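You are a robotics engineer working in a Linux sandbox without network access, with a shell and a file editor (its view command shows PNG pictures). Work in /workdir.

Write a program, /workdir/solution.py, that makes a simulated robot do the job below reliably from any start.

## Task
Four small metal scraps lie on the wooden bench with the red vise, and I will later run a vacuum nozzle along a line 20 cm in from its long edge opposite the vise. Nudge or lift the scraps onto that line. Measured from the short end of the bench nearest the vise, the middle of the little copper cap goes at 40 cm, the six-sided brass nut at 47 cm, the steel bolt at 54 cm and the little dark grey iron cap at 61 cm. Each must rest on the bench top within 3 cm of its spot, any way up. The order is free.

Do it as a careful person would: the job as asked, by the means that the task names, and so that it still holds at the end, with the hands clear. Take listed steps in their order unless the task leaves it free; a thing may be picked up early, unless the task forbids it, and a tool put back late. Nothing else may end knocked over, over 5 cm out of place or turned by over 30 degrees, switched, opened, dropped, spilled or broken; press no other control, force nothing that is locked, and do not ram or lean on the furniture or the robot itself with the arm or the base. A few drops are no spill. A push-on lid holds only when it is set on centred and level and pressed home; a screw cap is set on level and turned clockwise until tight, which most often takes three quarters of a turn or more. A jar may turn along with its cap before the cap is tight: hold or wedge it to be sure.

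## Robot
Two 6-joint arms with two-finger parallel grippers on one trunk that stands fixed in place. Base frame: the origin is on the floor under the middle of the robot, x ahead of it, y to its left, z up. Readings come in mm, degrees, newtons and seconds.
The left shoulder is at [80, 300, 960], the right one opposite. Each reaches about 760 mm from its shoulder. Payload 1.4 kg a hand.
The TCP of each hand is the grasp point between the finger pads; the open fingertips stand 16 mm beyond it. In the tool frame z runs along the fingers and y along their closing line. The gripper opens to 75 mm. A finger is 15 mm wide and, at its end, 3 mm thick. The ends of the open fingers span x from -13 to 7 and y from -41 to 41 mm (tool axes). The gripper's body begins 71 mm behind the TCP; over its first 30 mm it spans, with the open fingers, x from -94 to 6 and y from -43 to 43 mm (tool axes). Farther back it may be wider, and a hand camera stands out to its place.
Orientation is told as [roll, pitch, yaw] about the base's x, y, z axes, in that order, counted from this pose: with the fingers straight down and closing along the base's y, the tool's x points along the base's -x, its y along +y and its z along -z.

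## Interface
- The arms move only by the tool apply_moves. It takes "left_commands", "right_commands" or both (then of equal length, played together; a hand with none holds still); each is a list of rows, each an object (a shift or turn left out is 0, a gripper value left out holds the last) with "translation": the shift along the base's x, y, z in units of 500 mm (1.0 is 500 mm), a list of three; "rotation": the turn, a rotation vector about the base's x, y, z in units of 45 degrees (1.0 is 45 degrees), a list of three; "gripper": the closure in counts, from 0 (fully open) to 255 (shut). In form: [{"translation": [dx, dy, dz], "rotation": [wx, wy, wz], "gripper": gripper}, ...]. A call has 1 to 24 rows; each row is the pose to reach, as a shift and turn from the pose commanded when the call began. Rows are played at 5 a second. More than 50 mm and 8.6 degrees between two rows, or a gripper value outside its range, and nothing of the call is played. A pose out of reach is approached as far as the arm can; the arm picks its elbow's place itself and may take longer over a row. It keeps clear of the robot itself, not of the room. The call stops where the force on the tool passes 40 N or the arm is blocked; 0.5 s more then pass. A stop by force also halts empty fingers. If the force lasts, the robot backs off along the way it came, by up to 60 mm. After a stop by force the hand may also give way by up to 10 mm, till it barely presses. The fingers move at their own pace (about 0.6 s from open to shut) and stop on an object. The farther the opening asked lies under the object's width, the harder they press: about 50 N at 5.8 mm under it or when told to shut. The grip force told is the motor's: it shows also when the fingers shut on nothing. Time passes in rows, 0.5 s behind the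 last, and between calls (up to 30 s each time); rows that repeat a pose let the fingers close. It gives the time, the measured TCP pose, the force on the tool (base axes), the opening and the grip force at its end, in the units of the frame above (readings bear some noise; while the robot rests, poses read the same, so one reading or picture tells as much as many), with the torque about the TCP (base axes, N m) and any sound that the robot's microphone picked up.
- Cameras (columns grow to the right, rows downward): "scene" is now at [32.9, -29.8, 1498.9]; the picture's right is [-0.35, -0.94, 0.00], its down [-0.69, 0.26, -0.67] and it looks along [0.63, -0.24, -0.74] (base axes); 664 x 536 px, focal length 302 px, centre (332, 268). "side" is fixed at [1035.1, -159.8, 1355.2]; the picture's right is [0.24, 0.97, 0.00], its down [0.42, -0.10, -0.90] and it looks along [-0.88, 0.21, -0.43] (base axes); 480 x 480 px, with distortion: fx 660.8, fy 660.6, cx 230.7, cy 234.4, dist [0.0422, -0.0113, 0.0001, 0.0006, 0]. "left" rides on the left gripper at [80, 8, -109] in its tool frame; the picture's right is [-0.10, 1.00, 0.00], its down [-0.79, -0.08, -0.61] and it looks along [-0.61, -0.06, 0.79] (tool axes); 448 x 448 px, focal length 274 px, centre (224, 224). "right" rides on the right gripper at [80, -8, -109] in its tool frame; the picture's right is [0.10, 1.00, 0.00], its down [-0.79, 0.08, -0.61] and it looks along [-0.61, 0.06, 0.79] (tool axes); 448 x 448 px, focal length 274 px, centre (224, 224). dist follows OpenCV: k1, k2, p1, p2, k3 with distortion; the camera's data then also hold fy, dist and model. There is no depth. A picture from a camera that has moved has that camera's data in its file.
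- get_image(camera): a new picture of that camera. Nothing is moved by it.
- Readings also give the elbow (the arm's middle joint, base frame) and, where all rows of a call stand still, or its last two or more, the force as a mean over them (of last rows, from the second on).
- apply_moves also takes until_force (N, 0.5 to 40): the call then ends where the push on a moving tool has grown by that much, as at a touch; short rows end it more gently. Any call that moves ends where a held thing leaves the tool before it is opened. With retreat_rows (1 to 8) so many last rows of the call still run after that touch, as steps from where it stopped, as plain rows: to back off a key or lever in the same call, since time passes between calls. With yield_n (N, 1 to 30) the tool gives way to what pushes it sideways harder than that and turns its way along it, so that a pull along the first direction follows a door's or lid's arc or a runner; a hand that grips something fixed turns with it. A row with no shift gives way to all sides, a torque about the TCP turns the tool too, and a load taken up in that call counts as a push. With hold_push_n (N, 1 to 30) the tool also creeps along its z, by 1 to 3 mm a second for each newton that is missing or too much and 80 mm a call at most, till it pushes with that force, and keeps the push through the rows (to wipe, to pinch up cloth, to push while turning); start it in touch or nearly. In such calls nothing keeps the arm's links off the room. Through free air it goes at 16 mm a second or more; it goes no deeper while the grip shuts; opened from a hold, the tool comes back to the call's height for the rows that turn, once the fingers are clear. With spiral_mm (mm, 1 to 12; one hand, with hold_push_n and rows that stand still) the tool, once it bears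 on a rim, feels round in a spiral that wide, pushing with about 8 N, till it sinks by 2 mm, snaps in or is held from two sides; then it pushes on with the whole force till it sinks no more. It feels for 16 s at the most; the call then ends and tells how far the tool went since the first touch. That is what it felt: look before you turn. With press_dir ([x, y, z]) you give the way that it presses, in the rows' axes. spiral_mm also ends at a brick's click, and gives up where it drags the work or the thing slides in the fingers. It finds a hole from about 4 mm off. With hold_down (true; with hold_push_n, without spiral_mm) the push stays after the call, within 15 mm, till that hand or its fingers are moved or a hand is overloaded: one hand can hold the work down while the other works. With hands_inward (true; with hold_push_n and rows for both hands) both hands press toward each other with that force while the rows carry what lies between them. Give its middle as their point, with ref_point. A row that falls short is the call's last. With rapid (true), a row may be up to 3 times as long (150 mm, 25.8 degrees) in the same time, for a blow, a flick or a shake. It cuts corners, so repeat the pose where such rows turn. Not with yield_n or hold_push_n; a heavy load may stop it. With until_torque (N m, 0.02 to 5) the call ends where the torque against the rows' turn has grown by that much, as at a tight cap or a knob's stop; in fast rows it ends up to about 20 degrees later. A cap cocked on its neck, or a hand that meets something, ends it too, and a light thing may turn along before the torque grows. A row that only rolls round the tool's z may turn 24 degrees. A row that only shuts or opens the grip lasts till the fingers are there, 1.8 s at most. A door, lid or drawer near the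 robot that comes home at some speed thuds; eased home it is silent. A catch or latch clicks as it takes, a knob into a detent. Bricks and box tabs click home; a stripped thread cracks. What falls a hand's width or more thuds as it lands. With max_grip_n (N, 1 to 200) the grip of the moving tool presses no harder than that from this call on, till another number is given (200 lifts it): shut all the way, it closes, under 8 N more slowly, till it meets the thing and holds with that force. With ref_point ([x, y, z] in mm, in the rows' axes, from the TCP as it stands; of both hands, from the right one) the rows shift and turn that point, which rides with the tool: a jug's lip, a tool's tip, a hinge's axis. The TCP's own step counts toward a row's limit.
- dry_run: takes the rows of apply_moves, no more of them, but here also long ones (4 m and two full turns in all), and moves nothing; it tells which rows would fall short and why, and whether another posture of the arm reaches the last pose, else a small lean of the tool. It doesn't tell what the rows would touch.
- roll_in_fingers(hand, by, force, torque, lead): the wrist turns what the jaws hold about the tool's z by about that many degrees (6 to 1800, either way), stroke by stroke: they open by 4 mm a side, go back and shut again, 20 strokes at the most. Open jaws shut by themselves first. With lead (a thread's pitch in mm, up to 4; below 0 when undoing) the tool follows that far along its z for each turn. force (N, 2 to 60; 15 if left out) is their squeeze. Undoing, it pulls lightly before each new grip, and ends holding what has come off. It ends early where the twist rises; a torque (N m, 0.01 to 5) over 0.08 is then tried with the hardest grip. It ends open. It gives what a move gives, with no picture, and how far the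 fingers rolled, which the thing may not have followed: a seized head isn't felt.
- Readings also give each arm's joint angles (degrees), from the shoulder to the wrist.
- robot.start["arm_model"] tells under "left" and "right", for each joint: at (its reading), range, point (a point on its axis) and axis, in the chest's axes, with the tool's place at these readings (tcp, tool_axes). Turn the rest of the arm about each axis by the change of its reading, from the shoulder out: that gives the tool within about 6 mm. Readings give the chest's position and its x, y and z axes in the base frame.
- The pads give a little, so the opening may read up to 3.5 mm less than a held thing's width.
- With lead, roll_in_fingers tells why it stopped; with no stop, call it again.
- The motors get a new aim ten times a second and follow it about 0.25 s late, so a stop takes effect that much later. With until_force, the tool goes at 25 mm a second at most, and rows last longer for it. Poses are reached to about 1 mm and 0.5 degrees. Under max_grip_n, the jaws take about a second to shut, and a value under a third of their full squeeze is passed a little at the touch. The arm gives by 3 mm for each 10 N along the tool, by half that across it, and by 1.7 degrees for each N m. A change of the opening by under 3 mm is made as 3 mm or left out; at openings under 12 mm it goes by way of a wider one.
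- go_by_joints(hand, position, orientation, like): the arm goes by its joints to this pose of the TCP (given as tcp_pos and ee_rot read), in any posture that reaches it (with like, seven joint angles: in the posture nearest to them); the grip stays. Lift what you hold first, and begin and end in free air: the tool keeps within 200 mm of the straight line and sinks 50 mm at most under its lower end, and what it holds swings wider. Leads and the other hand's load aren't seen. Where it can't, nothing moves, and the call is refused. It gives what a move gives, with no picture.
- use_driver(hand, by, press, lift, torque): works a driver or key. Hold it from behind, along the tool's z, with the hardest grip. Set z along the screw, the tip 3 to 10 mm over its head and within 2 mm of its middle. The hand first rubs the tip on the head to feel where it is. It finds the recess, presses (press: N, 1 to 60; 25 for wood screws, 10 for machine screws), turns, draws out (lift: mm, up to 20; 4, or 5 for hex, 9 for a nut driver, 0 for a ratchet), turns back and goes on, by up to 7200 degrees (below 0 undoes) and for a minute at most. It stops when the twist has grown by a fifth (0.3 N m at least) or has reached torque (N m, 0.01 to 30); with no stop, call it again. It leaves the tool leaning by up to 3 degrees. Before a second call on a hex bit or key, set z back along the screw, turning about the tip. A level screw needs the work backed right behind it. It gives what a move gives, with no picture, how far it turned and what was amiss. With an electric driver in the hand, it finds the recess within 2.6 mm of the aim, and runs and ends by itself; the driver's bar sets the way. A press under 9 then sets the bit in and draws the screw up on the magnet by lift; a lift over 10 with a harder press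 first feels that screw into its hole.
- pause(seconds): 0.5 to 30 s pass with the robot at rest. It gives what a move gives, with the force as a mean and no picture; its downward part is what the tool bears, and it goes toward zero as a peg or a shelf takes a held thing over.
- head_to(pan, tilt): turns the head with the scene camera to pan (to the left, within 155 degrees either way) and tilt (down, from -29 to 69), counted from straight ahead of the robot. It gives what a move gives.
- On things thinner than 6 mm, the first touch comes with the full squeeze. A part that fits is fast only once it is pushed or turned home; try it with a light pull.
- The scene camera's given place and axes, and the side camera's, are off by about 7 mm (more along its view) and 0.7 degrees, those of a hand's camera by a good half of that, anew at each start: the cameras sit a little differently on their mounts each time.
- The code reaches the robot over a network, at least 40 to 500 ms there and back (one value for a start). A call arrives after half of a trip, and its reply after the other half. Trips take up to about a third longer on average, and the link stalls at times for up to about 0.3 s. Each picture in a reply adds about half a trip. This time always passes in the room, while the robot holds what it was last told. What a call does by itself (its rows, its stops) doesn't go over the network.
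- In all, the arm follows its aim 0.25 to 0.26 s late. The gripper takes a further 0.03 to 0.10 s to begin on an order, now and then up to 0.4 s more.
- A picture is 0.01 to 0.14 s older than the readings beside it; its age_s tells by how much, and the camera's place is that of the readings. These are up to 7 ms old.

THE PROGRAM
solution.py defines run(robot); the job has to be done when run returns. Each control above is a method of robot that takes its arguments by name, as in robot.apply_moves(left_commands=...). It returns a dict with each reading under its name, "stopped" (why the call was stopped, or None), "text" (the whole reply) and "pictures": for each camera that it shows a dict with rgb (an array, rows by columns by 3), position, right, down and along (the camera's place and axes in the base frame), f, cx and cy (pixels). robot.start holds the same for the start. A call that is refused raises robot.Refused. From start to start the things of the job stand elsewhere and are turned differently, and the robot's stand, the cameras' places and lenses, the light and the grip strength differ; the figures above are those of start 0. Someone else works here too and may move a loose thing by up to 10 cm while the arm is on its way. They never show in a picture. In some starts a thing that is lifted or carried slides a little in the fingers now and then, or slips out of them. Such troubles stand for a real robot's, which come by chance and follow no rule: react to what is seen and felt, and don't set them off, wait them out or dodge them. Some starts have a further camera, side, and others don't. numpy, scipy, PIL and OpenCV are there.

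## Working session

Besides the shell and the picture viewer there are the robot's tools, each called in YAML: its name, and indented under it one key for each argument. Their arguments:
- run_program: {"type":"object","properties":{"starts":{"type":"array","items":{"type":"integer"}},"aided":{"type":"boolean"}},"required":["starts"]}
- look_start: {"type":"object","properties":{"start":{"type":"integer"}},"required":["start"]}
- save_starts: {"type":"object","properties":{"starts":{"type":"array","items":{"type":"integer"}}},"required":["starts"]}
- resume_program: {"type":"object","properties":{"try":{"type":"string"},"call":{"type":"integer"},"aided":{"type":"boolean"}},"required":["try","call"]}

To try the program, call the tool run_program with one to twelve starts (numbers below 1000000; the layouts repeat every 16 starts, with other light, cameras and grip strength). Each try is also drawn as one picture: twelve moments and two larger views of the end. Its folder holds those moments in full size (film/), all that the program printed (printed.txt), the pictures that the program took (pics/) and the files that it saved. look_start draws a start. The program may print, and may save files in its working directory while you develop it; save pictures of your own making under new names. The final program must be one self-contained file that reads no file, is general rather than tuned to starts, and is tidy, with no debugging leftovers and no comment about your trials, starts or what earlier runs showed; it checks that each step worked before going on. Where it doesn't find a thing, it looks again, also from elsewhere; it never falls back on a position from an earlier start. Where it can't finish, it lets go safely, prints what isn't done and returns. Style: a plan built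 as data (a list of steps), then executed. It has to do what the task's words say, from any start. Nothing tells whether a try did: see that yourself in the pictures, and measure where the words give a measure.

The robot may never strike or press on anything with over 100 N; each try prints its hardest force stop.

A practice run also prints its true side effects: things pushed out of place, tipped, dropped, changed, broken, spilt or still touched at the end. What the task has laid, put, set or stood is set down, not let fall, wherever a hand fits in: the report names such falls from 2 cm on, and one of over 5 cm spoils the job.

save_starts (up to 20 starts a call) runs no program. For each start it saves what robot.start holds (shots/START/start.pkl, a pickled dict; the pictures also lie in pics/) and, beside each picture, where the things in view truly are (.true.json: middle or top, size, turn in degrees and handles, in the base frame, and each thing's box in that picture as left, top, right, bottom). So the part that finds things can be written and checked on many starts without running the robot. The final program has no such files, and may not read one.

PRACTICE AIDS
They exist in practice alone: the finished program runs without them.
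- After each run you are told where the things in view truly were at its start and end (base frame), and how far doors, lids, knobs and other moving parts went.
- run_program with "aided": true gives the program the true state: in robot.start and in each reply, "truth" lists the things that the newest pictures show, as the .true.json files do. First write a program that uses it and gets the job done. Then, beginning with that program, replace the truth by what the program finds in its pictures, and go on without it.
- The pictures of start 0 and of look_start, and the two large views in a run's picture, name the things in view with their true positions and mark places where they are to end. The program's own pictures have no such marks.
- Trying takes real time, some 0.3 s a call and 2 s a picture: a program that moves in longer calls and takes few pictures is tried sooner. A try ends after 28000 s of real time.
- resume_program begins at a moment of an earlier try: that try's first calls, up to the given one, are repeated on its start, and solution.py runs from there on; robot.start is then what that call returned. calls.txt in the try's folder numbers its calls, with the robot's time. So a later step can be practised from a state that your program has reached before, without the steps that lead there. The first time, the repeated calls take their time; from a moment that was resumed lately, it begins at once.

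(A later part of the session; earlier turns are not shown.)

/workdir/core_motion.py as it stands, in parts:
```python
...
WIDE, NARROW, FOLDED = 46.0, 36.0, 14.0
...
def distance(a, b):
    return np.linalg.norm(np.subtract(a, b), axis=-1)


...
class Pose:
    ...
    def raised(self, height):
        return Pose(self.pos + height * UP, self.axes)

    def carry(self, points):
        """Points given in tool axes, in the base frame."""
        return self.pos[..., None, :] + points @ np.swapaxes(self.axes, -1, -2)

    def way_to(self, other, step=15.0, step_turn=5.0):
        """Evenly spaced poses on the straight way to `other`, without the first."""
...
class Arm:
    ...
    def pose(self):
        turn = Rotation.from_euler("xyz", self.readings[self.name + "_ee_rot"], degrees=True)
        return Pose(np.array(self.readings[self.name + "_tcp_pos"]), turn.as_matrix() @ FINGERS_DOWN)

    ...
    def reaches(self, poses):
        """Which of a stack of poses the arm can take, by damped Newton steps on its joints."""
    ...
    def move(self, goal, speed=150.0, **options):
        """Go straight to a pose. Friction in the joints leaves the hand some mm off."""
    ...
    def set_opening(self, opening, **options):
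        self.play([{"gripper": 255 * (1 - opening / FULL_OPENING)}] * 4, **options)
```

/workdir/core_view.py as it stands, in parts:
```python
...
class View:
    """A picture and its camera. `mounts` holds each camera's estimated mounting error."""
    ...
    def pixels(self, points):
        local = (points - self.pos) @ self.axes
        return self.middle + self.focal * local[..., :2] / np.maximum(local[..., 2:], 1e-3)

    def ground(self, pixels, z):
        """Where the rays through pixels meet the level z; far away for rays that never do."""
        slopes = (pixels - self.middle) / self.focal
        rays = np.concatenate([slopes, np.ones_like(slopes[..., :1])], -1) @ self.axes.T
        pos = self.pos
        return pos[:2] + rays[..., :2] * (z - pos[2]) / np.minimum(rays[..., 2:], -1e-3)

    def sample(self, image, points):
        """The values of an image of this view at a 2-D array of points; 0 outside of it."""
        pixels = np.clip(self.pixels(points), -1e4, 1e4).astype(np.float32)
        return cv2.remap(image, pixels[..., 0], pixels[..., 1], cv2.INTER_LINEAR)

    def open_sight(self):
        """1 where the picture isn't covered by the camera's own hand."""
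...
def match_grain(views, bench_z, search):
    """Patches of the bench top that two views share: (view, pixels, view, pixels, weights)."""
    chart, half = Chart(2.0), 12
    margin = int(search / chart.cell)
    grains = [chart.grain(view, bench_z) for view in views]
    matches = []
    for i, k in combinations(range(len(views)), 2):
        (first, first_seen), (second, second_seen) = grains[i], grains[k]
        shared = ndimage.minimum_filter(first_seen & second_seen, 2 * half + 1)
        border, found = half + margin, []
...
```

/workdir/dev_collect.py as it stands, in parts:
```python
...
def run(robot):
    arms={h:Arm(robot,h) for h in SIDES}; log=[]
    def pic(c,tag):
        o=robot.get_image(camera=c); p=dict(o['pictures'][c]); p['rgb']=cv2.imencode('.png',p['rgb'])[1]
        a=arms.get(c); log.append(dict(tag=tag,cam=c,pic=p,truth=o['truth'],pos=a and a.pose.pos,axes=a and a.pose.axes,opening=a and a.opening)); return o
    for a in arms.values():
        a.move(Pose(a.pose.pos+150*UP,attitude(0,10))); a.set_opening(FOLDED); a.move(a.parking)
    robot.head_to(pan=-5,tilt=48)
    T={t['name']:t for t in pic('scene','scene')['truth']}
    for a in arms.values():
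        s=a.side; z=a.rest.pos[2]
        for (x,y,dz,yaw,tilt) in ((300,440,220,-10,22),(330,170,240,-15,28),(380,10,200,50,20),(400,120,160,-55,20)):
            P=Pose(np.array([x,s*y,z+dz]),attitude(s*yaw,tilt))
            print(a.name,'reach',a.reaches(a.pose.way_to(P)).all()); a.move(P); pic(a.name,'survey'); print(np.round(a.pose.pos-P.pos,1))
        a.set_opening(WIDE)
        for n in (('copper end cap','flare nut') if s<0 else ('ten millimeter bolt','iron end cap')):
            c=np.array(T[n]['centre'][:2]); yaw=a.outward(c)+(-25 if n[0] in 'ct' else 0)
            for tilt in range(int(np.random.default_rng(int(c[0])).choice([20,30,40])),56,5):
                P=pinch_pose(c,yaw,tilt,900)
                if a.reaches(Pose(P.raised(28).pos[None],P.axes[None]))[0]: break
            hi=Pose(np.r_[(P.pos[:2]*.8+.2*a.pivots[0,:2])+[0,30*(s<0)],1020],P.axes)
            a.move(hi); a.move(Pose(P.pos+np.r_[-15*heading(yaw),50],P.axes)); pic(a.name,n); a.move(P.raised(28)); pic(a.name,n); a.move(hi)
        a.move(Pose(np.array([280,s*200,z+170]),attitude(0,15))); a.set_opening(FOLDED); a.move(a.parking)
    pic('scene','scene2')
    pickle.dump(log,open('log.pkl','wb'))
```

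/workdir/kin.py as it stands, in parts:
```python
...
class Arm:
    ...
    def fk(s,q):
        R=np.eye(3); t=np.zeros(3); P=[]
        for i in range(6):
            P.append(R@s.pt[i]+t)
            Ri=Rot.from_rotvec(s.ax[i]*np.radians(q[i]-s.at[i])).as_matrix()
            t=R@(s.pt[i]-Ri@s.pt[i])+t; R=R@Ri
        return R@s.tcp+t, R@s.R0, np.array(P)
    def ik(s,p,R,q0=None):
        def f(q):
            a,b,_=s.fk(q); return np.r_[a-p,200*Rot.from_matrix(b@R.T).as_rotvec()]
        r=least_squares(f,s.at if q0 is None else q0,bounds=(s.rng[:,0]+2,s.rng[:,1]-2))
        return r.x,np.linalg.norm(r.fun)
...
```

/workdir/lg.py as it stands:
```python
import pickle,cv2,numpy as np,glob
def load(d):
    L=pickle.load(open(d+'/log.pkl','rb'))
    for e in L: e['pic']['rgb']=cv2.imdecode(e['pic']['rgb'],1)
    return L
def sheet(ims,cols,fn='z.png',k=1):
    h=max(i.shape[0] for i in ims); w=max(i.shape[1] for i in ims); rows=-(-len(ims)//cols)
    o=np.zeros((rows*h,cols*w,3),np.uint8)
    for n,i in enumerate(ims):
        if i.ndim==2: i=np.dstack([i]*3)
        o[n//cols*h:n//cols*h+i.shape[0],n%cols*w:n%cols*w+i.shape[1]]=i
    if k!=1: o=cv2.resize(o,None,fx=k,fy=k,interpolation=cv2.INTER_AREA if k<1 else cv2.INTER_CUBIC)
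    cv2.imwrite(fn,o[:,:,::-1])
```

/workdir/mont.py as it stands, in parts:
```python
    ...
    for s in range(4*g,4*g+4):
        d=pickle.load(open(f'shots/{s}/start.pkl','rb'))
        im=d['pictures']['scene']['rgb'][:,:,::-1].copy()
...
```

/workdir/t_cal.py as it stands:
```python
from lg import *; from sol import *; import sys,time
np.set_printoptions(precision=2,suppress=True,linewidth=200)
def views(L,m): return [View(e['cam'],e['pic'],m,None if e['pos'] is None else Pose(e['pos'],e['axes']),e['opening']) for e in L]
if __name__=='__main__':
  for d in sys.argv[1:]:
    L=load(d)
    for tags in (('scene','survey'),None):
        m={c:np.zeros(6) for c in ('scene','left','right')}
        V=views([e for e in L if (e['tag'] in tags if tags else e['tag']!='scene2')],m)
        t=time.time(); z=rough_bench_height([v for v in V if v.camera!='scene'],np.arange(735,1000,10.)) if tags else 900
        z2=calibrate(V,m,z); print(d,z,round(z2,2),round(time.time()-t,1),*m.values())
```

View /workdir/z.png

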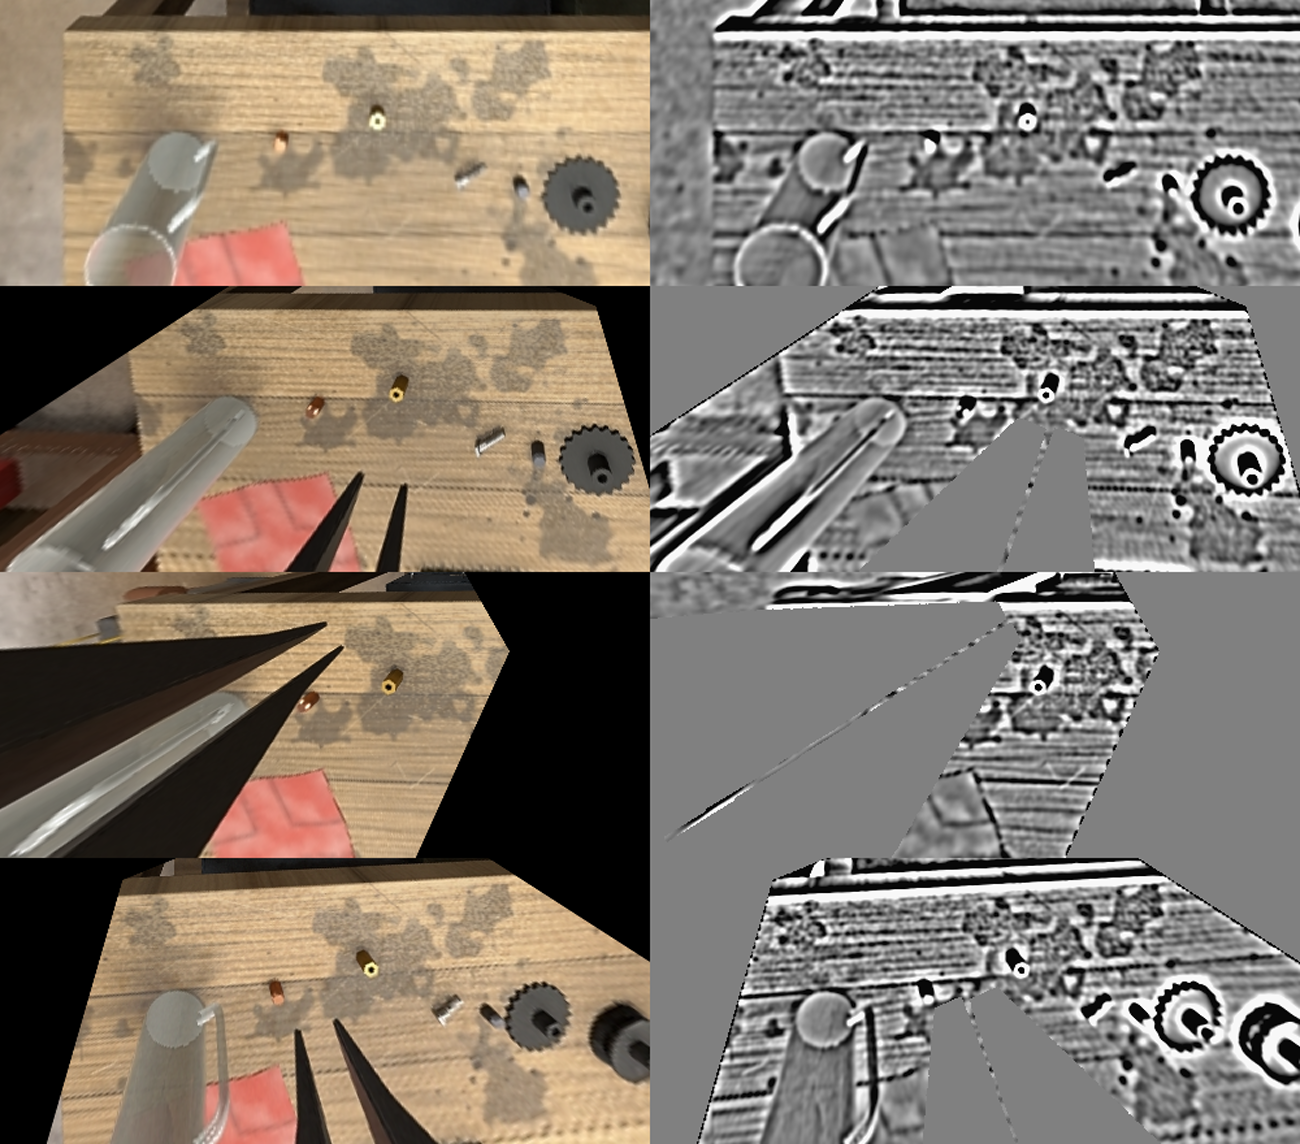

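```bash
cd /workdir; cat > v4.py <<'E'
from t_cal import *
L=load('runs/005_start10'); m={c:np.zeros(6) for c in ('scene','left','right')}
T=[t for t in L[0]['truth'] if 'centre' in t]
print(L[2]['truth'][0], L[2]['pic'].keys(), [ (e['pic']['f'],e['pic']['age_s']) for e in L])
ims=[]
for i in (2,3,4,5,10,11,12,13):
    e=L[i]; v=views([e],m)[0]; im=v.rgb.copy()
    for t in T: cv2.circle(im,tuple(np.round(v.pixels(np.array(t['centre']))).astype(int)),3,(0,255,0),1)
    for s in (-1,1): cv2.circle(im,tuple(np.round(v.pixels(v.hand.carry(np.array([[3.5,s*(v.opening/2+1),16]]))[0])).astype(int)),3,(255,0,0),1)
    cv2.line(im,*[tuple(np.round(v.pixels(np.array([450,y,900.]))).astype(int)) for y in (-100,200)],(0,255,255),1)
    ims.append(im[:260])
sheet(ims,4,k=.9)
E
python3 v4.py
```

```text
{'name': 'copper end cap', 'centre': [613.0, -110.0, 908.0], 'size': [20.0, 20.0, 15.0], 'yaw': 77.0, 'tilt': 0, 'foot_top_z': [900.0, 915.0]} dict_keys(['position', 'right', 'down', 'along', 'f', 'cx', 'cy', 'age_s', 'rgb']) [(256.3, 0.052), (274.0, 0.034), (274.0, 0.035), (274.0, 0.031), (274.0, 0.042), (274.0, 0.049), (274.0, 0.044), (274.0, 0.025), (274.0, 0.019), (274.0, 0.027), (274.0, 0.022), (274.0, 0.022), (274.0, 0.022), (274.0, 0.048), (274.0, 0.033), (274.0, 0.042), (274.0, 0.027), (256.3, 0.051)]
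```

View /workdir/z.png

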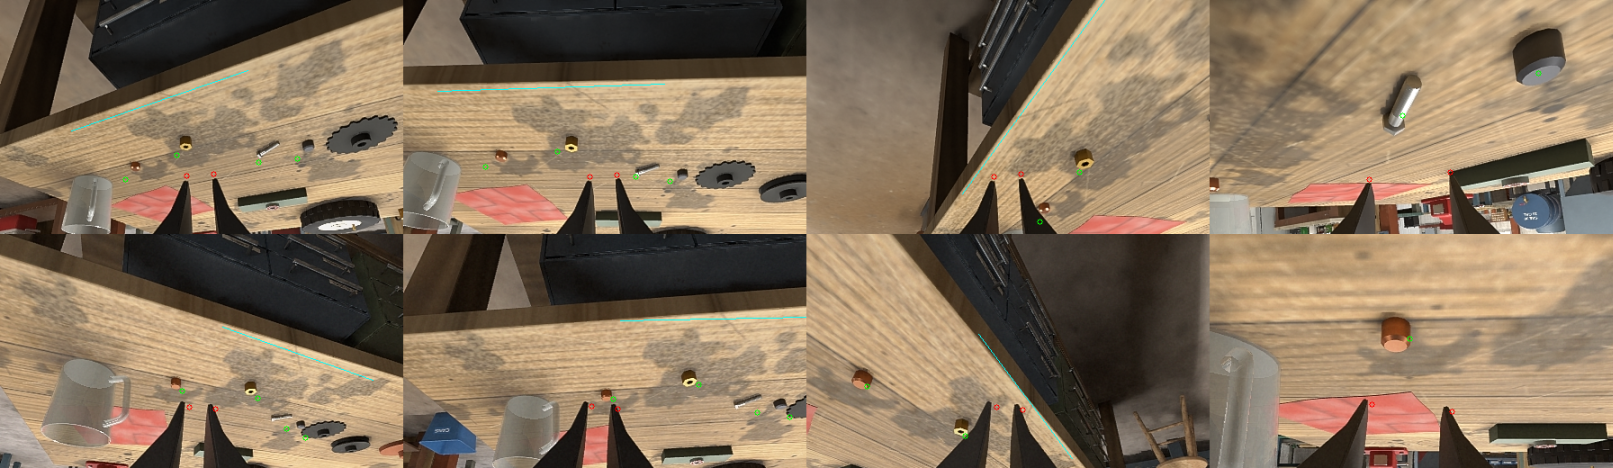

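```bash
cd /workdir; cat > ref.py <<'E'
# reference texture of the bench in bench coordinates (corner = origin), from the saved scene pictures
from t_cal import *
import json
CELL=1.5
XY=np.stack(np.meshgrid(np.arange(-30,600,CELL),np.arange(-30,1100,CELL),indexing='ij'),-1)
def corner(T):
    t=[t for t in T if 'bench top' in t['name']][0]['top']; return np.array([t[0]-475,t[1]-950])
def P3(c): return np.dstack([XY+c,np.full(XY.shape[:2],900.)])
def band(g,seen):
    w=seen.astype(np.float32); g=np.log(g.astype(np.float32).mean(2)+20)*w
    a,b=(cv2.GaussianBlur(g,(0,0),s)/(cv2.GaussianBlur(w,(0,0),s)+1e-6) for s in (1.2,6))
    return np.clip(a-b,-.1,.1)*w
def match(ref,g,seen,S,thr=.55,H=16):
    ok=ndimage.minimum_filter(seen,2*H+1); B=H+S; out=[]
    for r,c in B+12*np.argwhere(ok[B:-B:12,B:-B:12]):
        f=cv2.matchTemplate(ref[r-B:r+B+1,c-B:c+B+1],g[r-H:r+H+1,c-H:c+H+1],cv2.TM_CCOEFF_NORMED)
        a,b=np.unravel_index(f.argmax(),f.shape)
        if f[a,b]<thr or not(0<a<2*S and 0<b<2*S): continue
        d2=np.array([2*f[a,b]-f[a-1,b]-f[a+1,b],2*f[a,b]-f[a,b-1]-f[a,b+1]])
        if d2.min()<.01: continue
        s=np.array([f[a+1,b]-f[a-1,b],f[a,b+1]-f[a,b-1]])/2/d2
        out.append([XY[r,c],XY[r,c]+CELL*(s+[a-S,b-S])])
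    return np.array(out)
def solve(v,c,ref,prior=(30,3)):
    v.mounts={v.camera:np.zeros(6)}
    for S in (30,14,6,4):
        seen=(v.sample(v.open_sight(),P3(c))>0)&(XY[...,0]>6)&(XY[...,1]>6)&(v.pos[2]-900>.25*distance(P3(c),v.pos))
        m=match(ref,band(v.sample(v.rgb,P3(c)),seen),seen,S)
        if len(m)<8: return None,0,0
        px=v.pixels(np.c_[m[:,0]+c,np.full(len(m),900.)]); W=np.c_[m[:,1]+c,np.full(len(m),900.)]
        def f(x): v.mounts[v.camera]=x; return np.r_[(v.pixels(W)-px).ravel()/(3 if S>20 else .6),x/np.repeat(prior,3)]
        x=v.mounts[v.camera]
        if S>20: x=least_squares(f,x,loss='soft_l1').x
        x=least_squares(f,x,loss='cauchy').x; r=f(x)[:-6]*.6
    return x,len(m),np.median(distance(r.reshape(-1,2),0))
if __name__=='__main__':
    VV=[]
    for s in range(16):
        d=pickle.load(open(f'shots/{s}/start.pkl','rb')); c=corner(json.load(open(f'shots/{s}/pics/000_scene.true.json'))['things'])
        VV.append((View('scene',d['pictures']['scene'],{'scene':np.zeros(6)}),c))
    L=load('runs/005_start10'); v=views(L[:1],{'scene':np.zeros(6)})[0]; c=corner(L[0]['truth'])
    ref=band(v.sample(v.rgb,P3(c)),np.ones(XY.shape[:2],bool))
    for it in range(2):
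        ims=[];sh=[]
        for v,c in VV:
            x,n,r=solve(v,c,ref); ims.append(v.sample(v.rgb,P3(c)).astype(np.float32))
            px=v.pixels(P3(c)); v.mounts={'scene':np.zeros(6)}; sh.append(v.ground(px,900)-c-XY)
            if it: print(x,n,round(r,2))
        ims=np.array(ims); ims/=np.median(ims[:,40:200,200:400],(1,2))[:,None,None]/[200,165,115]
        med=np.median(ims,0); m=np.mean(sh,0); print('mean shift',m[100,300],m[50,50],m[200,500])
        U=(XY-m-XY[0,0])/CELL; med=cv2.remap(med.astype(np.float32),U[...,1].astype(np.float32),U[...,0].astype(np.float32),1)
        ref=band(med,np.ones(XY.shape[:2],bool))
    np.save('ref.npy',ref); np.save('refrgb.npy',med)
    g=med.mean(2); print('edge x',XY[0,0,0]+CELL*(.5+np.argmax(np.diff(g[:60,300:500].mean(1)))),'edge y',XY[0,0,1]+CELL*(.5+np.argmin(np.diff((med[...,2]/med[...,0])[250:400,:60].mean(0)))))
E
python3 ref.py; cat > t_pose.py <<'E'
from ref import *
ref=np.load('ref.npy')
for d in sys.argv[1:]:
    L=load(d); c=corner(L[0]['truth'])
    for e in L:
        v=views([e],{e['cam']:np.zeros(6)})[0]; x,n,r=solve(v,c,ref)
        if x is not None: print(e['cam'],e['tag'][:6],v.told_pos.round(),'cam',x,'world',v.told_axes@x[:3],v.told_axes@x[3:],n,round(r,2))
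E
python3 t_pose.py runs/005_start10 runs/005_start1
```

```text
mean shift [2.02 6.16] [0.33 6.29] [3.67 6.25]
[-1.68 -2.22  4.99 -0.46  0.11 -0.1 ] 1227 0.09
[-8.6   5.45  5.34 -0.94  0.36  0.04] 1241 0.09
[ 4.33 -0.31  4.86 -0.7  -0.65 -0.26] 1299 0.08
[ 4.96 -3.05 -5.7   0.81 -1.04  0.35] 1281 0.07
[ 3.32  6.72  5.49 -0.32 -0.26  0.72] 1218 0.08
[ 0.07  4.36  2.23 -0.12  0.18 -0.16] 1300 0.08
[ 0.51  3.53 -8.98  0.19  0.41  0.26] 1299 0.06
[ 1.67  0.63 -2.54  0.32  0.72  0.2 ] 1151 0.08
[-0.77  2.04 -1.74  0.46  0.56 -0.24] 1209 0.1
[ 1.26 -0.45  0.66  0.27 -0.15 -0.43] 1197 0.09
[-6.96 -0.53  0.25  0.01  0.1   0.18] 1116 0.09
[-2.09 -5.39  3.35 -0.42 -0.17 -0.61] 1182 0.08
[ 2.59  4.17 -2.86  0.51  0.49 -0.27] 1184 0.08
[-1.48 -0.71 -2.13  0.3   0.24  0.68] 1156 0.08
[-2.78 -9.73 -7.33  0.53  0.26 -0.16] 1313 0.08
[ 3.85 -0.46  4.21  0.09 -0.81 -0.65] 1038 0.09
mean shift [-0.06  0.  ] [-0.03  0.01] [-0.06  0.01]
edge x 0.75 edge y 0.75
scene scene [  38.   -7. 1499.] cam [-7.31 -1.25  0.16 -0.01  0.07  0.19] world [1.67 7.19 0.72] [ 0.07  0.01 -0.19] 1178 0.09
left survey [ 167.  447. 1170.] cam [10.74 -9.53 -6.79 -3.5  -0.25  2.04] world [-9.81 11.78 -4.16] [ 1.26 -3.6  -1.37] 309 0.2
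left survey [ 216.  211. 1189.] cam [-4.13 -5.82 -4.48 -3.55 -1.81 -0.1 ] world [-7.49 -1.46 -3.58] [-2.02 -2.97 -1.74] 595 0.12
left survey [ 227.  122. 1180.] cam [-3.8  -7.14 -7.45 -2.66 -2.45 -1.46] world [-9.94 -3.52 -3.14] [-2.46 -2.58 -1.58] 767 0.14
left survey [ 340.  216. 1127.] cam [-5.18 -3.83  0.64 -3.11 -0.51  2.13] world [-5.1  -1.24 -3.79] [-1.85 -2.86 -1.7 ] 227 0.15
left ten mi [549. 277. 984.] cam [ 1.17 -3.88 -0.66 -2.94 -1.52  2.04] world [ 0.04  1.85 -3.67] [-0.42 -3.32 -1.98] 88 0.23
left ten mi [557. 270. 964.] cam [ 1.61 -4.18 -1.14 -2.81 -1.17  2.03] world [-0.1   2.47 -3.91] [-0.31 -3.29 -1.58] 25 0.64
left iron e [536. 274. 996.] cam [ 1.24 -2.69 -5.82 -3.47 -2.    0.28] world [-5.83  2.17 -2.  ] [-0.36 -3.3  -2.27] 127 0.17
left iron e [546. 274. 962.] cam [ 0.81 -0.24 -6.11 -2.12 -1.69  0.11] world [-5.92  1.58  0.67] [-0.39 -1.96 -1.83] 19 1.09
right survey [ 218. -208. 1188.] cam [ 9.66 -2.19 -8.84 -2.06 -0.13  2.49] world [-11.84   5.87   1.3 ] [ 2.82 -1.17 -1.07] 572 0.13
right survey [ 229. -109. 1176.] cam [ 6.86 -1.16 -9.97 -0.81  0.16  3.18] world [-9.2   7.24  3.31] [ 2.89 -0.93 -1.26] 450 0.11
right survey [ 340. -214. 1117.] cam [12.55 -2.5  -4.92 -2.57 -0.82  1.2 ] world [-13.63   1.53   0.01] [ 2.56 -0.82 -1.23] 163 0.13
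right copper [ 464.  -97. 1003.] cam [  4.89   0.98 -10.39  -1.13   0.18   2.81] world [-9.78  5.47  2.7 ] [ 2.74 -1.26 -0.3 ] 135 0.17
right copper [ 479. -106.  977.] cam [  4.47   0.35 -10.13  -1.26   0.12   2.73] world [-9.66  4.92  2.28] [ 2.65 -1.37 -0.4 ] 48 0.34
right flare  [ 454.  -50. 1006.] cam [ 9.56 -0.76 -9.19 -1.89 -0.16  1.77] world [-13.13   1.99   0.41] [ 2.52 -0.48 -0.37] 123 0.11
right flare  [465. -44. 977.] cam [10.34 -1.86 -7.1  -1.77  0.04  1.84] world [-12.12   3.62  -0.95] [ 2.52 -0.3  -0.25] 44 0.15
scene scene2 [  38.   -7. 1499.] cam [-7.25 -1.2   0.27 -0.01  0.07  0.19] world [1.7  7.13 0.6 ] [ 0.08  0.   -0.19] 1182 0.09
scene scene [  38.   -7. 1499.] cam [-8.12  5.47  5.27 -0.9   0.34  0.07] world [ 0.17  8.14 -7.58] [-0.13  0.92 -0.28] 1219 0.1
left survey [ 181.  464. 1169.] cam [ 9.23 -1.48 -4.75  0.13 -0.9   3.63] world [-2.85  9.99  1.46] [ 2.63 -0.33 -2.63] 289 0.21
left survey [ 214.  209. 1184.] cam [ 1.04 -0.99  0.   -1.67 -0.8   3.72] world [ 0.    1.15 -0.85] [ 2.27 -2.56 -2.34] 666 0.13
left survey [ 231.  105. 1171.] cam [ 0.77 -5.21 -1.64 -2.65 -1.39  2.86] world [-3.84  0.63 -3.91] [ 2.06 -2.52 -2.56] 629 0.16
left survey [ 340.  215. 1120.] cam [ 1.56  3.71  4.05  0.22 -0.54  4.51] world [ 4.02 -3.93  1.02] [ 2.06 -2.86 -2.87] 191 0.15
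left ten mi [524. 180. 984.] cam [ 1.18  2.59  4.36  0.18 -1.21  4.18] world [ 3.65 -3.04  2.11] [ 2.69 -2.98 -1.7 ] 88 0.26
left ten mi [534. 170. 963.] cam [ 3.28  0.51  3.42 -0.22 -1.23  4.14] world [ 4.71 -0.71  0.22] [ 2.32 -3.18 -1.78] 35 0.41
left iron e [ 396.  223. 1049.] cam [-0.08 -0.73  0.12 -1.2  -0.89  3.96] world [-0.28  0.04 -0.68] [ 2.37 -2.   -2.87] 140 0.27
left iron e [ 418.  218. 1019.] cam [ 0.25 -0.56  0.23 -1.2  -0.99  3.98] world [-0.    0.29 -0.59] [ 2.33 -1.97 -3.  ] 55 0.25
right survey [ 186. -466. 1172.] cam [ 2.64  1.4  -4.39  0.89 -1.92  0.91] world [-3.66  1.9   3.34] [-0.4   0.73 -2.14] 311 0.11
right survey [ 215. -213. 1188.] cam [ 3.87  2.25 -1.74  0.02 -2.03  0.58] world [-2.03  3.49  2.6 ] [-0.27 -0.18 -2.09] 676 0.12
right survey [ 227. -111. 1177.] cam [ 2.96  1.29 -1.36 -0.49 -1.71  0.87] world [-0.54  3.    1.73] [ 0.   -0.51 -1.91] 539 0.11
right survey [ 341. -216. 1120.] cam [ 6.09  4.37 -0.66  0.97 -2.05  0.21] world [-4.52  4.71  3.75] [-1.23 -0.35 -1.89] 164 0.09
right copper [ 420. -197. 1044.] cam [ 2.75  1.93 -2.18 -0.02 -1.58  0.8 ] world [-0.19  2.95  2.7 ] [-0.18 -0.04 -1.76] 80 0.21
right copper [ 433. -204. 1023.] cam [ 3.09  1.86 -2.29  0.05 -1.62  0.77] world [-0.26  3.32  2.68] [-0.23  0.03 -1.77] 45 0.24
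right flare  [ 364. -185. 1000.] cam [ 5.65  4.07 -2.99  0.5  -1.97  0.42] world [-4.5   4.36  4.26] [-0.18  0.33 -2.04] 127 0.12
right flare  [ 383. -177.  978.] cam [ 4.92  4.11 -3.06  0.53 -1.92  0.43] world [-4.22  3.69  4.35] [-0.18  0.37 -2.  ] 56 0.13
scene scene2 [  38.   -7. 1499.] cam [-7.93  5.44  5.3  -0.9   0.33  0.07] world [ 0.19  7.94 -7.58] [-0.12  0.92 -0.27] 1218 0.1
```

```bash
cd /workdir; cat > t_model.py <<'E'
from ref import *
import kin
ref=np.load('ref.npy')
st=pickle.load(open('shots/0/start.pkl','rb'))
for d in sys.argv[1:]:
    L=load(d); c=corner(L[0]['truth'])
    for h in ('left','right'):
        A=kin.Arm(st['arm_model'][h]); data=[]
        for e in L:
            if e['cam']!=h: continue
            v=views([e],{h:np.zeros(6)})[0]; x,n,r=solve(v,c,ref)
            if x is None or n<40: continue
            seen=(v.sample(v.open_sight(),P3(c))>0)&(XY[...,0]>6)&(XY[...,1]>6)&(v.pos[2]-900>.25*distance(P3(c),v.pos))
            m=match(ref,band(v.sample(v.rgb,P3(c)),seen),seen,4); m=m[distance(m[:,0],m[:,1])<1][::max(1,len(m)//100)]
            px=v.pixels(np.c_[m[:,0]+c,np.full(len(m),900.)]); W=np.c_[m[:,1]+c,np.full(len(m),900.)]
            q,_=A.ik(e['pos'],e['axes']); data.append((v,px,W,q))
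        rv=lambda w: Rotation.from_rotvec(w,degrees=True).as_matrix()
        def res(x,model):
            out=[]
            for v,px,W,q in data:
                p,R=v.hand.pos,v.hand.axes; cp=R.T@(v.told_pos-p); cR=R.T@v.told_axes
                if 'J' in model:
                    a,b,_=A.fk(q); a2,b2,_=A.fk(q+x[12:18]); p=p+a2-a; R=b2@b.T@R
                if 'W' in model: R=rv(x[6:9])@R
                if 'T' in model: p=p+x[9:12]
                cp=p+R@(cp+cR@x[:3]); cR=R@cR@rv(x[3:6]); l=(W-cp)@cR
                out.append((v.middle+v.focal*l[:,:2]/l[:,2:]-px).ravel())
            return np.r_[np.concatenate(out),x*.02]
        for model in ('','W','WT','J','JW'):
            r=least_squares(res,np.zeros(18),args=(model,)); print(d[-7:],h,model.ljust(3),'rms px %.2f'%np.sqrt(np.mean(r.fun[:-18]**2)),r.x[:6],r.x[6:12] if 'W' in model else '',r.x[12:] if 'J' in model else '')
E
python3 t_model.py runs/005_start10 runs/005_start1
```

```text
start10 left     rms px 4.95 [ 0.41 -1.29 -1.5  -2.67 -1.59  0.76]  
start10 left W   rms px 4.49 [-4.83  2.78  2.03 -0.24  0.91  0.05] [-1.38 -2.07 -2.71  0.    0.    0.  ] 
start10 left WT  rms px 4.37 [-4.76 25.58  0.92  1.45  1.27 -0.61] [ -1.42  -3.34  -3.49  -0.54   1.73 -17.71] 
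start10 left J   rms px 1.35 [-115.71   60.5    36.74   -0.5    38.65  -48.57]  [ -0.08  -1.58   4.41  -5.75  -1.74 -63.38]
start10 left JW  rms px 1.11 [128.96  49.76  35.16  -3.16 -41.63  51.24] [ 0.32  3.08  0.89 -0.   -0.    0.  ] [ 0.42 -1.22  3.17 -5.52 -1.   64.08]
start10 right     rms px 2.15 [  8.29  -2.1  -10.21  -2.22   0.03   1.42]  
start10 right W   rms px 1.58 [10.3  -1.33 -9.51 -1.76 -0.98  0.78] [1.68 0.42 0.53 0.   0.   0.  ] 
start10 right WT  rms px 0.91 [ 8.43  8.55 -3.2   0.59 -0.97  1.05] [ 2.25 -1.79  0.51 -7.16 -0.53 -2.81] 
start10 right J   rms px 1.46 [ 9.54 -7.81 -7.52 -2.42 -1.72  2.21]  [-0.11  0.64 -2.53  2.03 -1.59 -1.23]
start10 right JW  rms px 1.05 [15.68  7.46 -2.36  0.4  -3.37  5.29] [ 2.08 -3.38 -1.36  0.   -0.   -0.  ] [ 0.05  0.24 -0.98  2.36 -1.38 -5.74]
_start1 left     rms px 2.89 [-0.07 -0.25  0.15 -1.03 -0.72  3.9 ]  
_start1 left W   rms px 2.35 [-3.03  4.18  2.28  0.76  0.24  1.99] [ 0.92 -2.22 -2.04  0.    0.    0.  ] 
_start1 left WT  rms px 2.23 [ 0.21 -2.03  0.32 -0.08  0.59  1.22] [ 1.85 -1.74 -2.6   0.76 -5.82  2.81] 
_start1 left J   rms px 0.64 [-16.09  -0.61  -1.68  -0.56   4.46  -5.53]  [ 1.15 -0.09  0.3  -1.23  1.9  -9.7 ]
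_start1 left JW  rms px 0.50 [20.62  0.15 -3.13 -0.73 -5.83  6.27] [-0.08  0.19  2.02  0.    0.   -0.  ] [ 1.46 -0.25  1.03 -1.87  2.13  4.33]
_start1 right     rms px 1.39 [ 4.92  2.91 -2.2   0.28 -1.97  0.61]  
_start1 right W   rms px 1.14 [ 5.6   2.48 -2.3   0.11 -2.26  1.5 ] [-0.95 -0.19  0.77  0.    0.    0.  ] 
_start1 right WT  rms px 1.08 [ 4.43  5.19 -0.83  0.73 -1.99  1.48] [-0.9  -0.83  0.52 -2.01  0.04 -0.66] 
_start1 right J   rms px 0.57 [ 2.28  3.4  -1.32  0.26 -1.8   1.89]  [ 0.69 -0.38  0.68 -0.4   1.18 -0.37]
_start1 right JW  rms px 0.55 [-12.77   3.39  -1.17   0.21   2.54  -3.32] [-0.    0.1  -0.63 -0.    0.   -0.  ] [ 0.79 -0.44  0.78 -0.53  1.25  5.91]
```

```bash
cd /workdir; python3 - <<'E'
s=open('dev_collect.py').read()
s=s.replace("((300,440,220,-10,22),(330,170,240,-15,28),(380,10,200,50,20),(400,120,160,-55,20))","((290,470,210,-10,35),(330,170,235,-20,35),(400,50,190,-55,38),(370,120,180,20,38))")
s=s.replace(" a.set_opening(FOLDED); a.move(a.parking)\n    robot"," a.move(a.parking)\n    robot").replace("P.raised(28)","P.raised(32)")
s=s.replace("print(a.name,'reach',a.reaches(a.pose.way_to(P)).all()); ","").replace("; print(np.round(a.pose.pos-P.pos,1))","").replace("a.set_opening(FOLDED); ","")
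open('dev_collect.py','w').write(s)
E
cat core_motion.py dev_collect.py > solution.py
```

```text
(no output)
```

run_program:
  starts: [0,19,37,55,75,93,110,127]
  aided: true

```text
start 0: the program ran to its end; ended at 69 s after 53 calls; force stops 0; side effects: none; picture: runs/006_start0/film.png
truly, at the start (base frame, mm): copper end cap middle [364.0, -187.0, 908.0], turned 150.0 degrees; island bench top top [825.0, 450.0, 900.0], turned 90.0 degrees; flare nut middle [369.0, -137.0, 909.0], turned -32.0 degrees; ten millimeter bolt middle [400.0, 52.0, 908.0], turned 120.0 degrees; iron end cap middle [469.0, 114.0, 908.0], turned -127.0 degrees; oil measuring jug middle [535.0, -302.0, 965.0], turned 130.0 degrees; greasy sprocket middle [600.0, 300.0, 910.0], turned 90.0 degrees; greasy pulley middle [650.0, 460.0, 916.0], turned 90.0 degrees
truly, at the end (base frame, mm): copper end cap middle [364.0, -187.0, 908.0], turned 150.0 degrees; island bench top top [825.0, 450.0, 900.0], turned 90.0 degrees; flare nut middle [369.0, -137.0, 909.0], turned -32.0 degrees; ten millimeter bolt middle [400.0, 52.0, 908.0], turned 120.0 degrees; iron end cap middle [469.0, 114.0, 908.0], turned -127.0 degrees; oil measuring jug middle [535.0, -302.0, 965.0], turned 130.0 degrees; greasy sprocket middle [600.0, 300.0, 910.0], turned 90.0 degrees
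truly, parts that move: idler arm bearing slides from 0 (shut) to 10 (open) mm: 0 at the start, 0 to 0 on the way, 0 at the end

start 19: the program ran to its end; ended at 85 s after 53 calls; force stops 0; side effects: none; picture: runs/006_start19/film.png
truly, at the start (base frame, mm): copper end cap middle [362.0, -180.0, 908.0], turned 133.0 degrees; island bench top top [825.0, 450.0, 900.0], turned 90.0 degrees; flare nut middle [479.0, -48.0, 909.0], turned -125.0 degrees; ten millimeter bolt middle [479.0, 69.0, 908.0], turned 120.0 degrees; iron end cap middle [393.0, 210.0, 908.0], turned -18.0 degrees; oil measuring jug middle [535.0, -302.0, 965.0], turned 130.0 degrees; greasy sprocket middle [600.0, 300.0, 910.0], turned 90.0 degrees; greasy pulley middle [650.0, 460.0, 916.0], turned 90.0 degrees
truly, at the end (base frame, mm): copper end cap middle [362.0, -180.0, 908.0], turned 133.0 degrees; island bench top top [825.0, 450.0, 900.0], turned 90.0 degrees; flare nut middle [479.0, -48.0, 909.0], turned -125.0 degrees; ten millimeter bolt middle [479.0, 69.0, 908.0], turned 120.0 degrees; iron end cap middle [393.0, 210.0, 908.0], turned -18.0 degrees; oil measuring jug middle [535.0, -302.0, 965.0], turned 130.0 degrees; greasy sprocket middle [600.0, 300.0, 910.0], turned 90.0 degrees
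truly, parts that move: idler arm bearing slides from 0 (shut) to 10 (open) mm: 0 at the start, 0 to 0 on the way, 0 at the end

start 37: the program ran to its end; ended at 62 s after 53 calls; force stops 0; side effects: none; picture: runs/006_start37/film.png
truly, at the start (base frame, mm): copper end cap middle [454.0, -79.0, 908.0], turned -94.0 degrees; island bench top top [875.0, 450.0, 900.0], turned 90.0 degrees; flare nut middle [434.0, -38.0, 909.0], turned -80.0 degrees; ten millimeter bolt middle [460.0, 166.0, 908.0], turned 120.0 degrees; iron end cap middle [504.0, 267.0, 908.0], turned 4.0 degrees; oil measuring jug middle [585.0, -302.0, 965.0], turned 130.0 degrees; greasy sprocket middle [650.0, 300.0, 910.0], turned 90.0 degrees; greasy pulley middle [700.0, 460.0, 916.0], turned 90.0 degrees
truly, at the end (base frame, mm): copper end cap middle [515.0, -56.0, 908.0], turned -91.0 degrees; island bench top top [875.0, 450.0, 900.0], turned 90.0 degrees; flare nut middle [434.0, -38.0, 909.0], turned -80.0 degrees; ten millimeter bolt middle [460.0, 166.0, 908.0], turned 120.0 degrees; iron end cap middle [504.0, 267.0, 908.0], turned 4.0 degrees; oil measuring jug middle [585.0, -302.0, 965.0], turned 130.0 degrees
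truly, parts that move: idler arm bearing slides from 0 (shut) to 10 (open) mm: 0 at the start, 0 to 0 on the way, 0 at the end

start 55: the program ran to its end; ended at 64 s after 53 calls; force stops 0; side effects: none; picture: runs/006_start55/film.png
truly, at the start (base frame, mm): copper end cap middle [387.0, -145.0, 908.0], turned 48.0 degrees; island bench top top [825.0, 400.0, 900.0], turned 90.0 degrees; flare nut middle [522.0, 0.0, 909.0], turned 132.0 degrees; ten millimeter bolt middle [427.0, 21.0, 908.0], turned 120.0 degrees; iron end cap middle [593.0, 131.0, 908.0], turned -166.0 degrees; oil measuring jug middle [535.0, -352.0, 965.0], turned 130.0 degrees; greasy sprocket middle [600.0, 250.0, 910.0], turned 90.0 degrees; greasy pulley middle [650.0, 410.0, 916.0], turned 90.0 degrees; rusty hand wheel middle [610.0, 610.0, 920.0], turned 90.0 degrees
truly, at the end (base frame, mm): copper end cap middle [387.0, -145.0, 908.0], turned 48.0 degrees; island bench top top [825.0, 400.0, 900.0], turned 90.0 degrees; flare nut middle [522.0, 0.0, 909.0], turned 132.0 degrees; ten millimeter bolt middle [427.0, 21.0, 908.0], turned 120.0 degrees; iron end cap middle [593.0, 131.0, 908.0], turned -166.0 degrees; oil measuring jug middle [535.0, -352.0, 965.0], turned 130.0 degrees
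truly, parts that move: idler arm bearing slides from 0 (shut) to 10 (open) mm: 0 at the start, 0 to 0 on the way, 0 at the end

start 75: the program ran to its end; ended at 67 s after 53 calls; force stops 0; side effects: none; picture: runs/006_start75/film.png
truly, at the start (base frame, mm): copper end cap middle [490.0, -225.0, 908.0], turned -25.0 degrees; island bench top top [825.0, 400.0, 900.0], turned 90.0 degrees; flare nut middle [390.0, -84.0, 909.0], turned 96.0 degrees; ten millimeter bolt middle [409.0, 82.0, 908.0], turned 120.0 degrees; iron end cap middle [370.0, 168.0, 908.0], turned -16.0 degrees; oil measuring jug middle [535.0, -352.0, 965.0], turned 130.0 degrees; greasy sprocket middle [600.0, 250.0, 910.0], turned 90.0 degrees; greasy pulley middle [650.0, 410.0, 916.0], turned 90.0 degrees
truly, at the end (base frame, mm): copper end cap middle [490.0, -225.0, 908.0], turned -25.0 degrees; island bench top top [825.0, 400.0, 900.0], turned 90.0 degrees; flare nut middle [390.0, -84.0, 909.0], turned 96.0 degrees; ten millimeter bolt middle [409.0, 82.0, 908.0], turned 120.0 degrees; iron end cap middle [370.0, 168.0, 908.0], turned -16.0 degrees; oil measuring jug middle [535.0, -352.0, 965.0], turned 130.0 degrees
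truly, parts that move: idler arm bearing slides from 0 (shut) to 10 (open) mm: 0 at the start, 0 to 0 on the way, 0 at the end

start 93: the program ran to its end; ended at 83 s after 53 calls; force stops 0; side effects: none; picture: runs/006_start93/film.png
truly, at the start (base frame, mm): copper end cap middle [419.0, 10.0, 908.0], turned 0.0 degrees; island bench top top [825.0, 500.0, 900.0], turned 90.0 degrees; flare nut middle [377.0, 84.0, 909.0], turned -6.0 degrees; ten millimeter bolt middle [378.0, 184.0, 908.0], turned 120.0 degrees; iron end cap middle [389.0, 265.0, 908.0], turned 162.0 degrees; oil measuring jug middle [535.0, -252.0, 965.0], turned 130.0 degrees; greasy sprocket middle [600.0, 350.0, 910.0], turned 90.0 degrees; greasy pulley middle [650.0, 510.0, 916.0], turned 90.0 degrees
truly, at the end (base frame, mm): copper end cap middle [419.0, 10.0, 908.0], turned 0.0 degrees; island bench top top [825.0, 500.0, 900.0], turned 90.0 degrees; flare nut middle [377.0, 84.0, 909.0], turned -6.0 degrees; ten millimeter bolt middle [378.0, 184.0, 908.0], turned 120.0 degrees; iron end cap middle [389.0, 265.0, 908.0], turned 162.0 degrees; oil measuring jug middle [535.0, -252.0, 965.0], turned 130.0 degrees; greasy sprocket middle [600.0, 350.0, 910.0], turned 90.0 degrees

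start 110: the program ran to its end; ended at 61 s after 53 calls; force stops 0; side effects: none; picture: runs/006_start110/film.png
truly, at the start (base frame, mm): copper end cap middle [419.0, -238.0, 908.0], turned 122.0 degrees; island bench top top [875.0, 450.0, 900.0], turned 90.0 degrees; flare nut middle [505.0, -78.0, 909.0], turned 44.0 degrees; ten millimeter bolt middle [456.0, 18.0, 908.0], turned 120.0 degrees; iron end cap middle [417.0, 164.0, 908.0], turned -144.0 degrees; oil measuring jug middle [585.0, -302.0, 965.0], turned 130.0 degrees; greasy sprocket middle [650.0, 300.0, 910.0], turned 90.0 degrees; greasy pulley middle [700.0, 460.0, 916.0], turned 90.0 degrees
truly, at the end (base frame, mm): copper end cap middle [419.0, -238.0, 908.0], turned 122.0 degrees; island bench top top [875.0, 450.0, 900.0], turned 90.0 degrees; flare nut middle [505.0, -78.0, 909.0], turned 44.0 degrees; ten millimeter bolt middle [531.0, 77.0, 908.0], turned 106.0 degrees; iron end cap middle [417.0, 164.0, 908.0], turned -144.0 degrees; oil measuring jug middle [585.0, -302.0, 965.0], turned 130.0 degrees
truly, parts that move: idler arm bearing slides from 0 (shut) to 10 (open) mm: 0 at the start, 0 to 0 on the way, 0 at the end

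start 127: the program ran to its end; ended at 80 s after 53 calls; force stops 0; side effects: none; picture: runs/006_start127/film.png
truly, at the start (base frame, mm): copper end cap middle [585.0, -16.0, 908.0], turned 94.0 degrees; island bench top top [925.0, 500.0, 900.0], turned 90.0 degrees; flare nut middle [486.0, 45.0, 909.0], turned -60.0 degrees; ten millimeter bolt middle [643.0, 169.0, 908.0], turned 120.0 degrees; iron end cap middle [498.0, 312.0, 908.0], turned -42.0 degrees; oil measuring jug middle [635.0, -252.0, 965.0], turned 130.0 degrees; greasy sprocket middle [700.0, 350.0, 910.0], turned 90.0 degrees; greasy pulley middle [750.0, 510.0, 916.0], turned 90.0 degrees
truly, at the end (base frame, mm): copper end cap middle [585.0, -16.0, 908.0], turned 94.0 degrees; island bench top top [925.0, 500.0, 900.0], turned 90.0 degrees; flare nut middle [486.0, 45.0, 909.0], turned -60.0 degrees; ten millimeter bolt middle [643.0, 169.0, 908.0], turned 120.0 degrees; iron end cap middle [498.0, 312.0, 908.0], turned -42.0 degrees
truly, parts that move: idler arm bearing slides from 0 (shut) to 10 (open) mm: 0 at the start, 0 to 0 on the way, 0 at the end; v blocks drawer slides from 0 (shut) to 265 (open) mm: 0 at the start, 0 to 0 on the way, 0 at the end
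```

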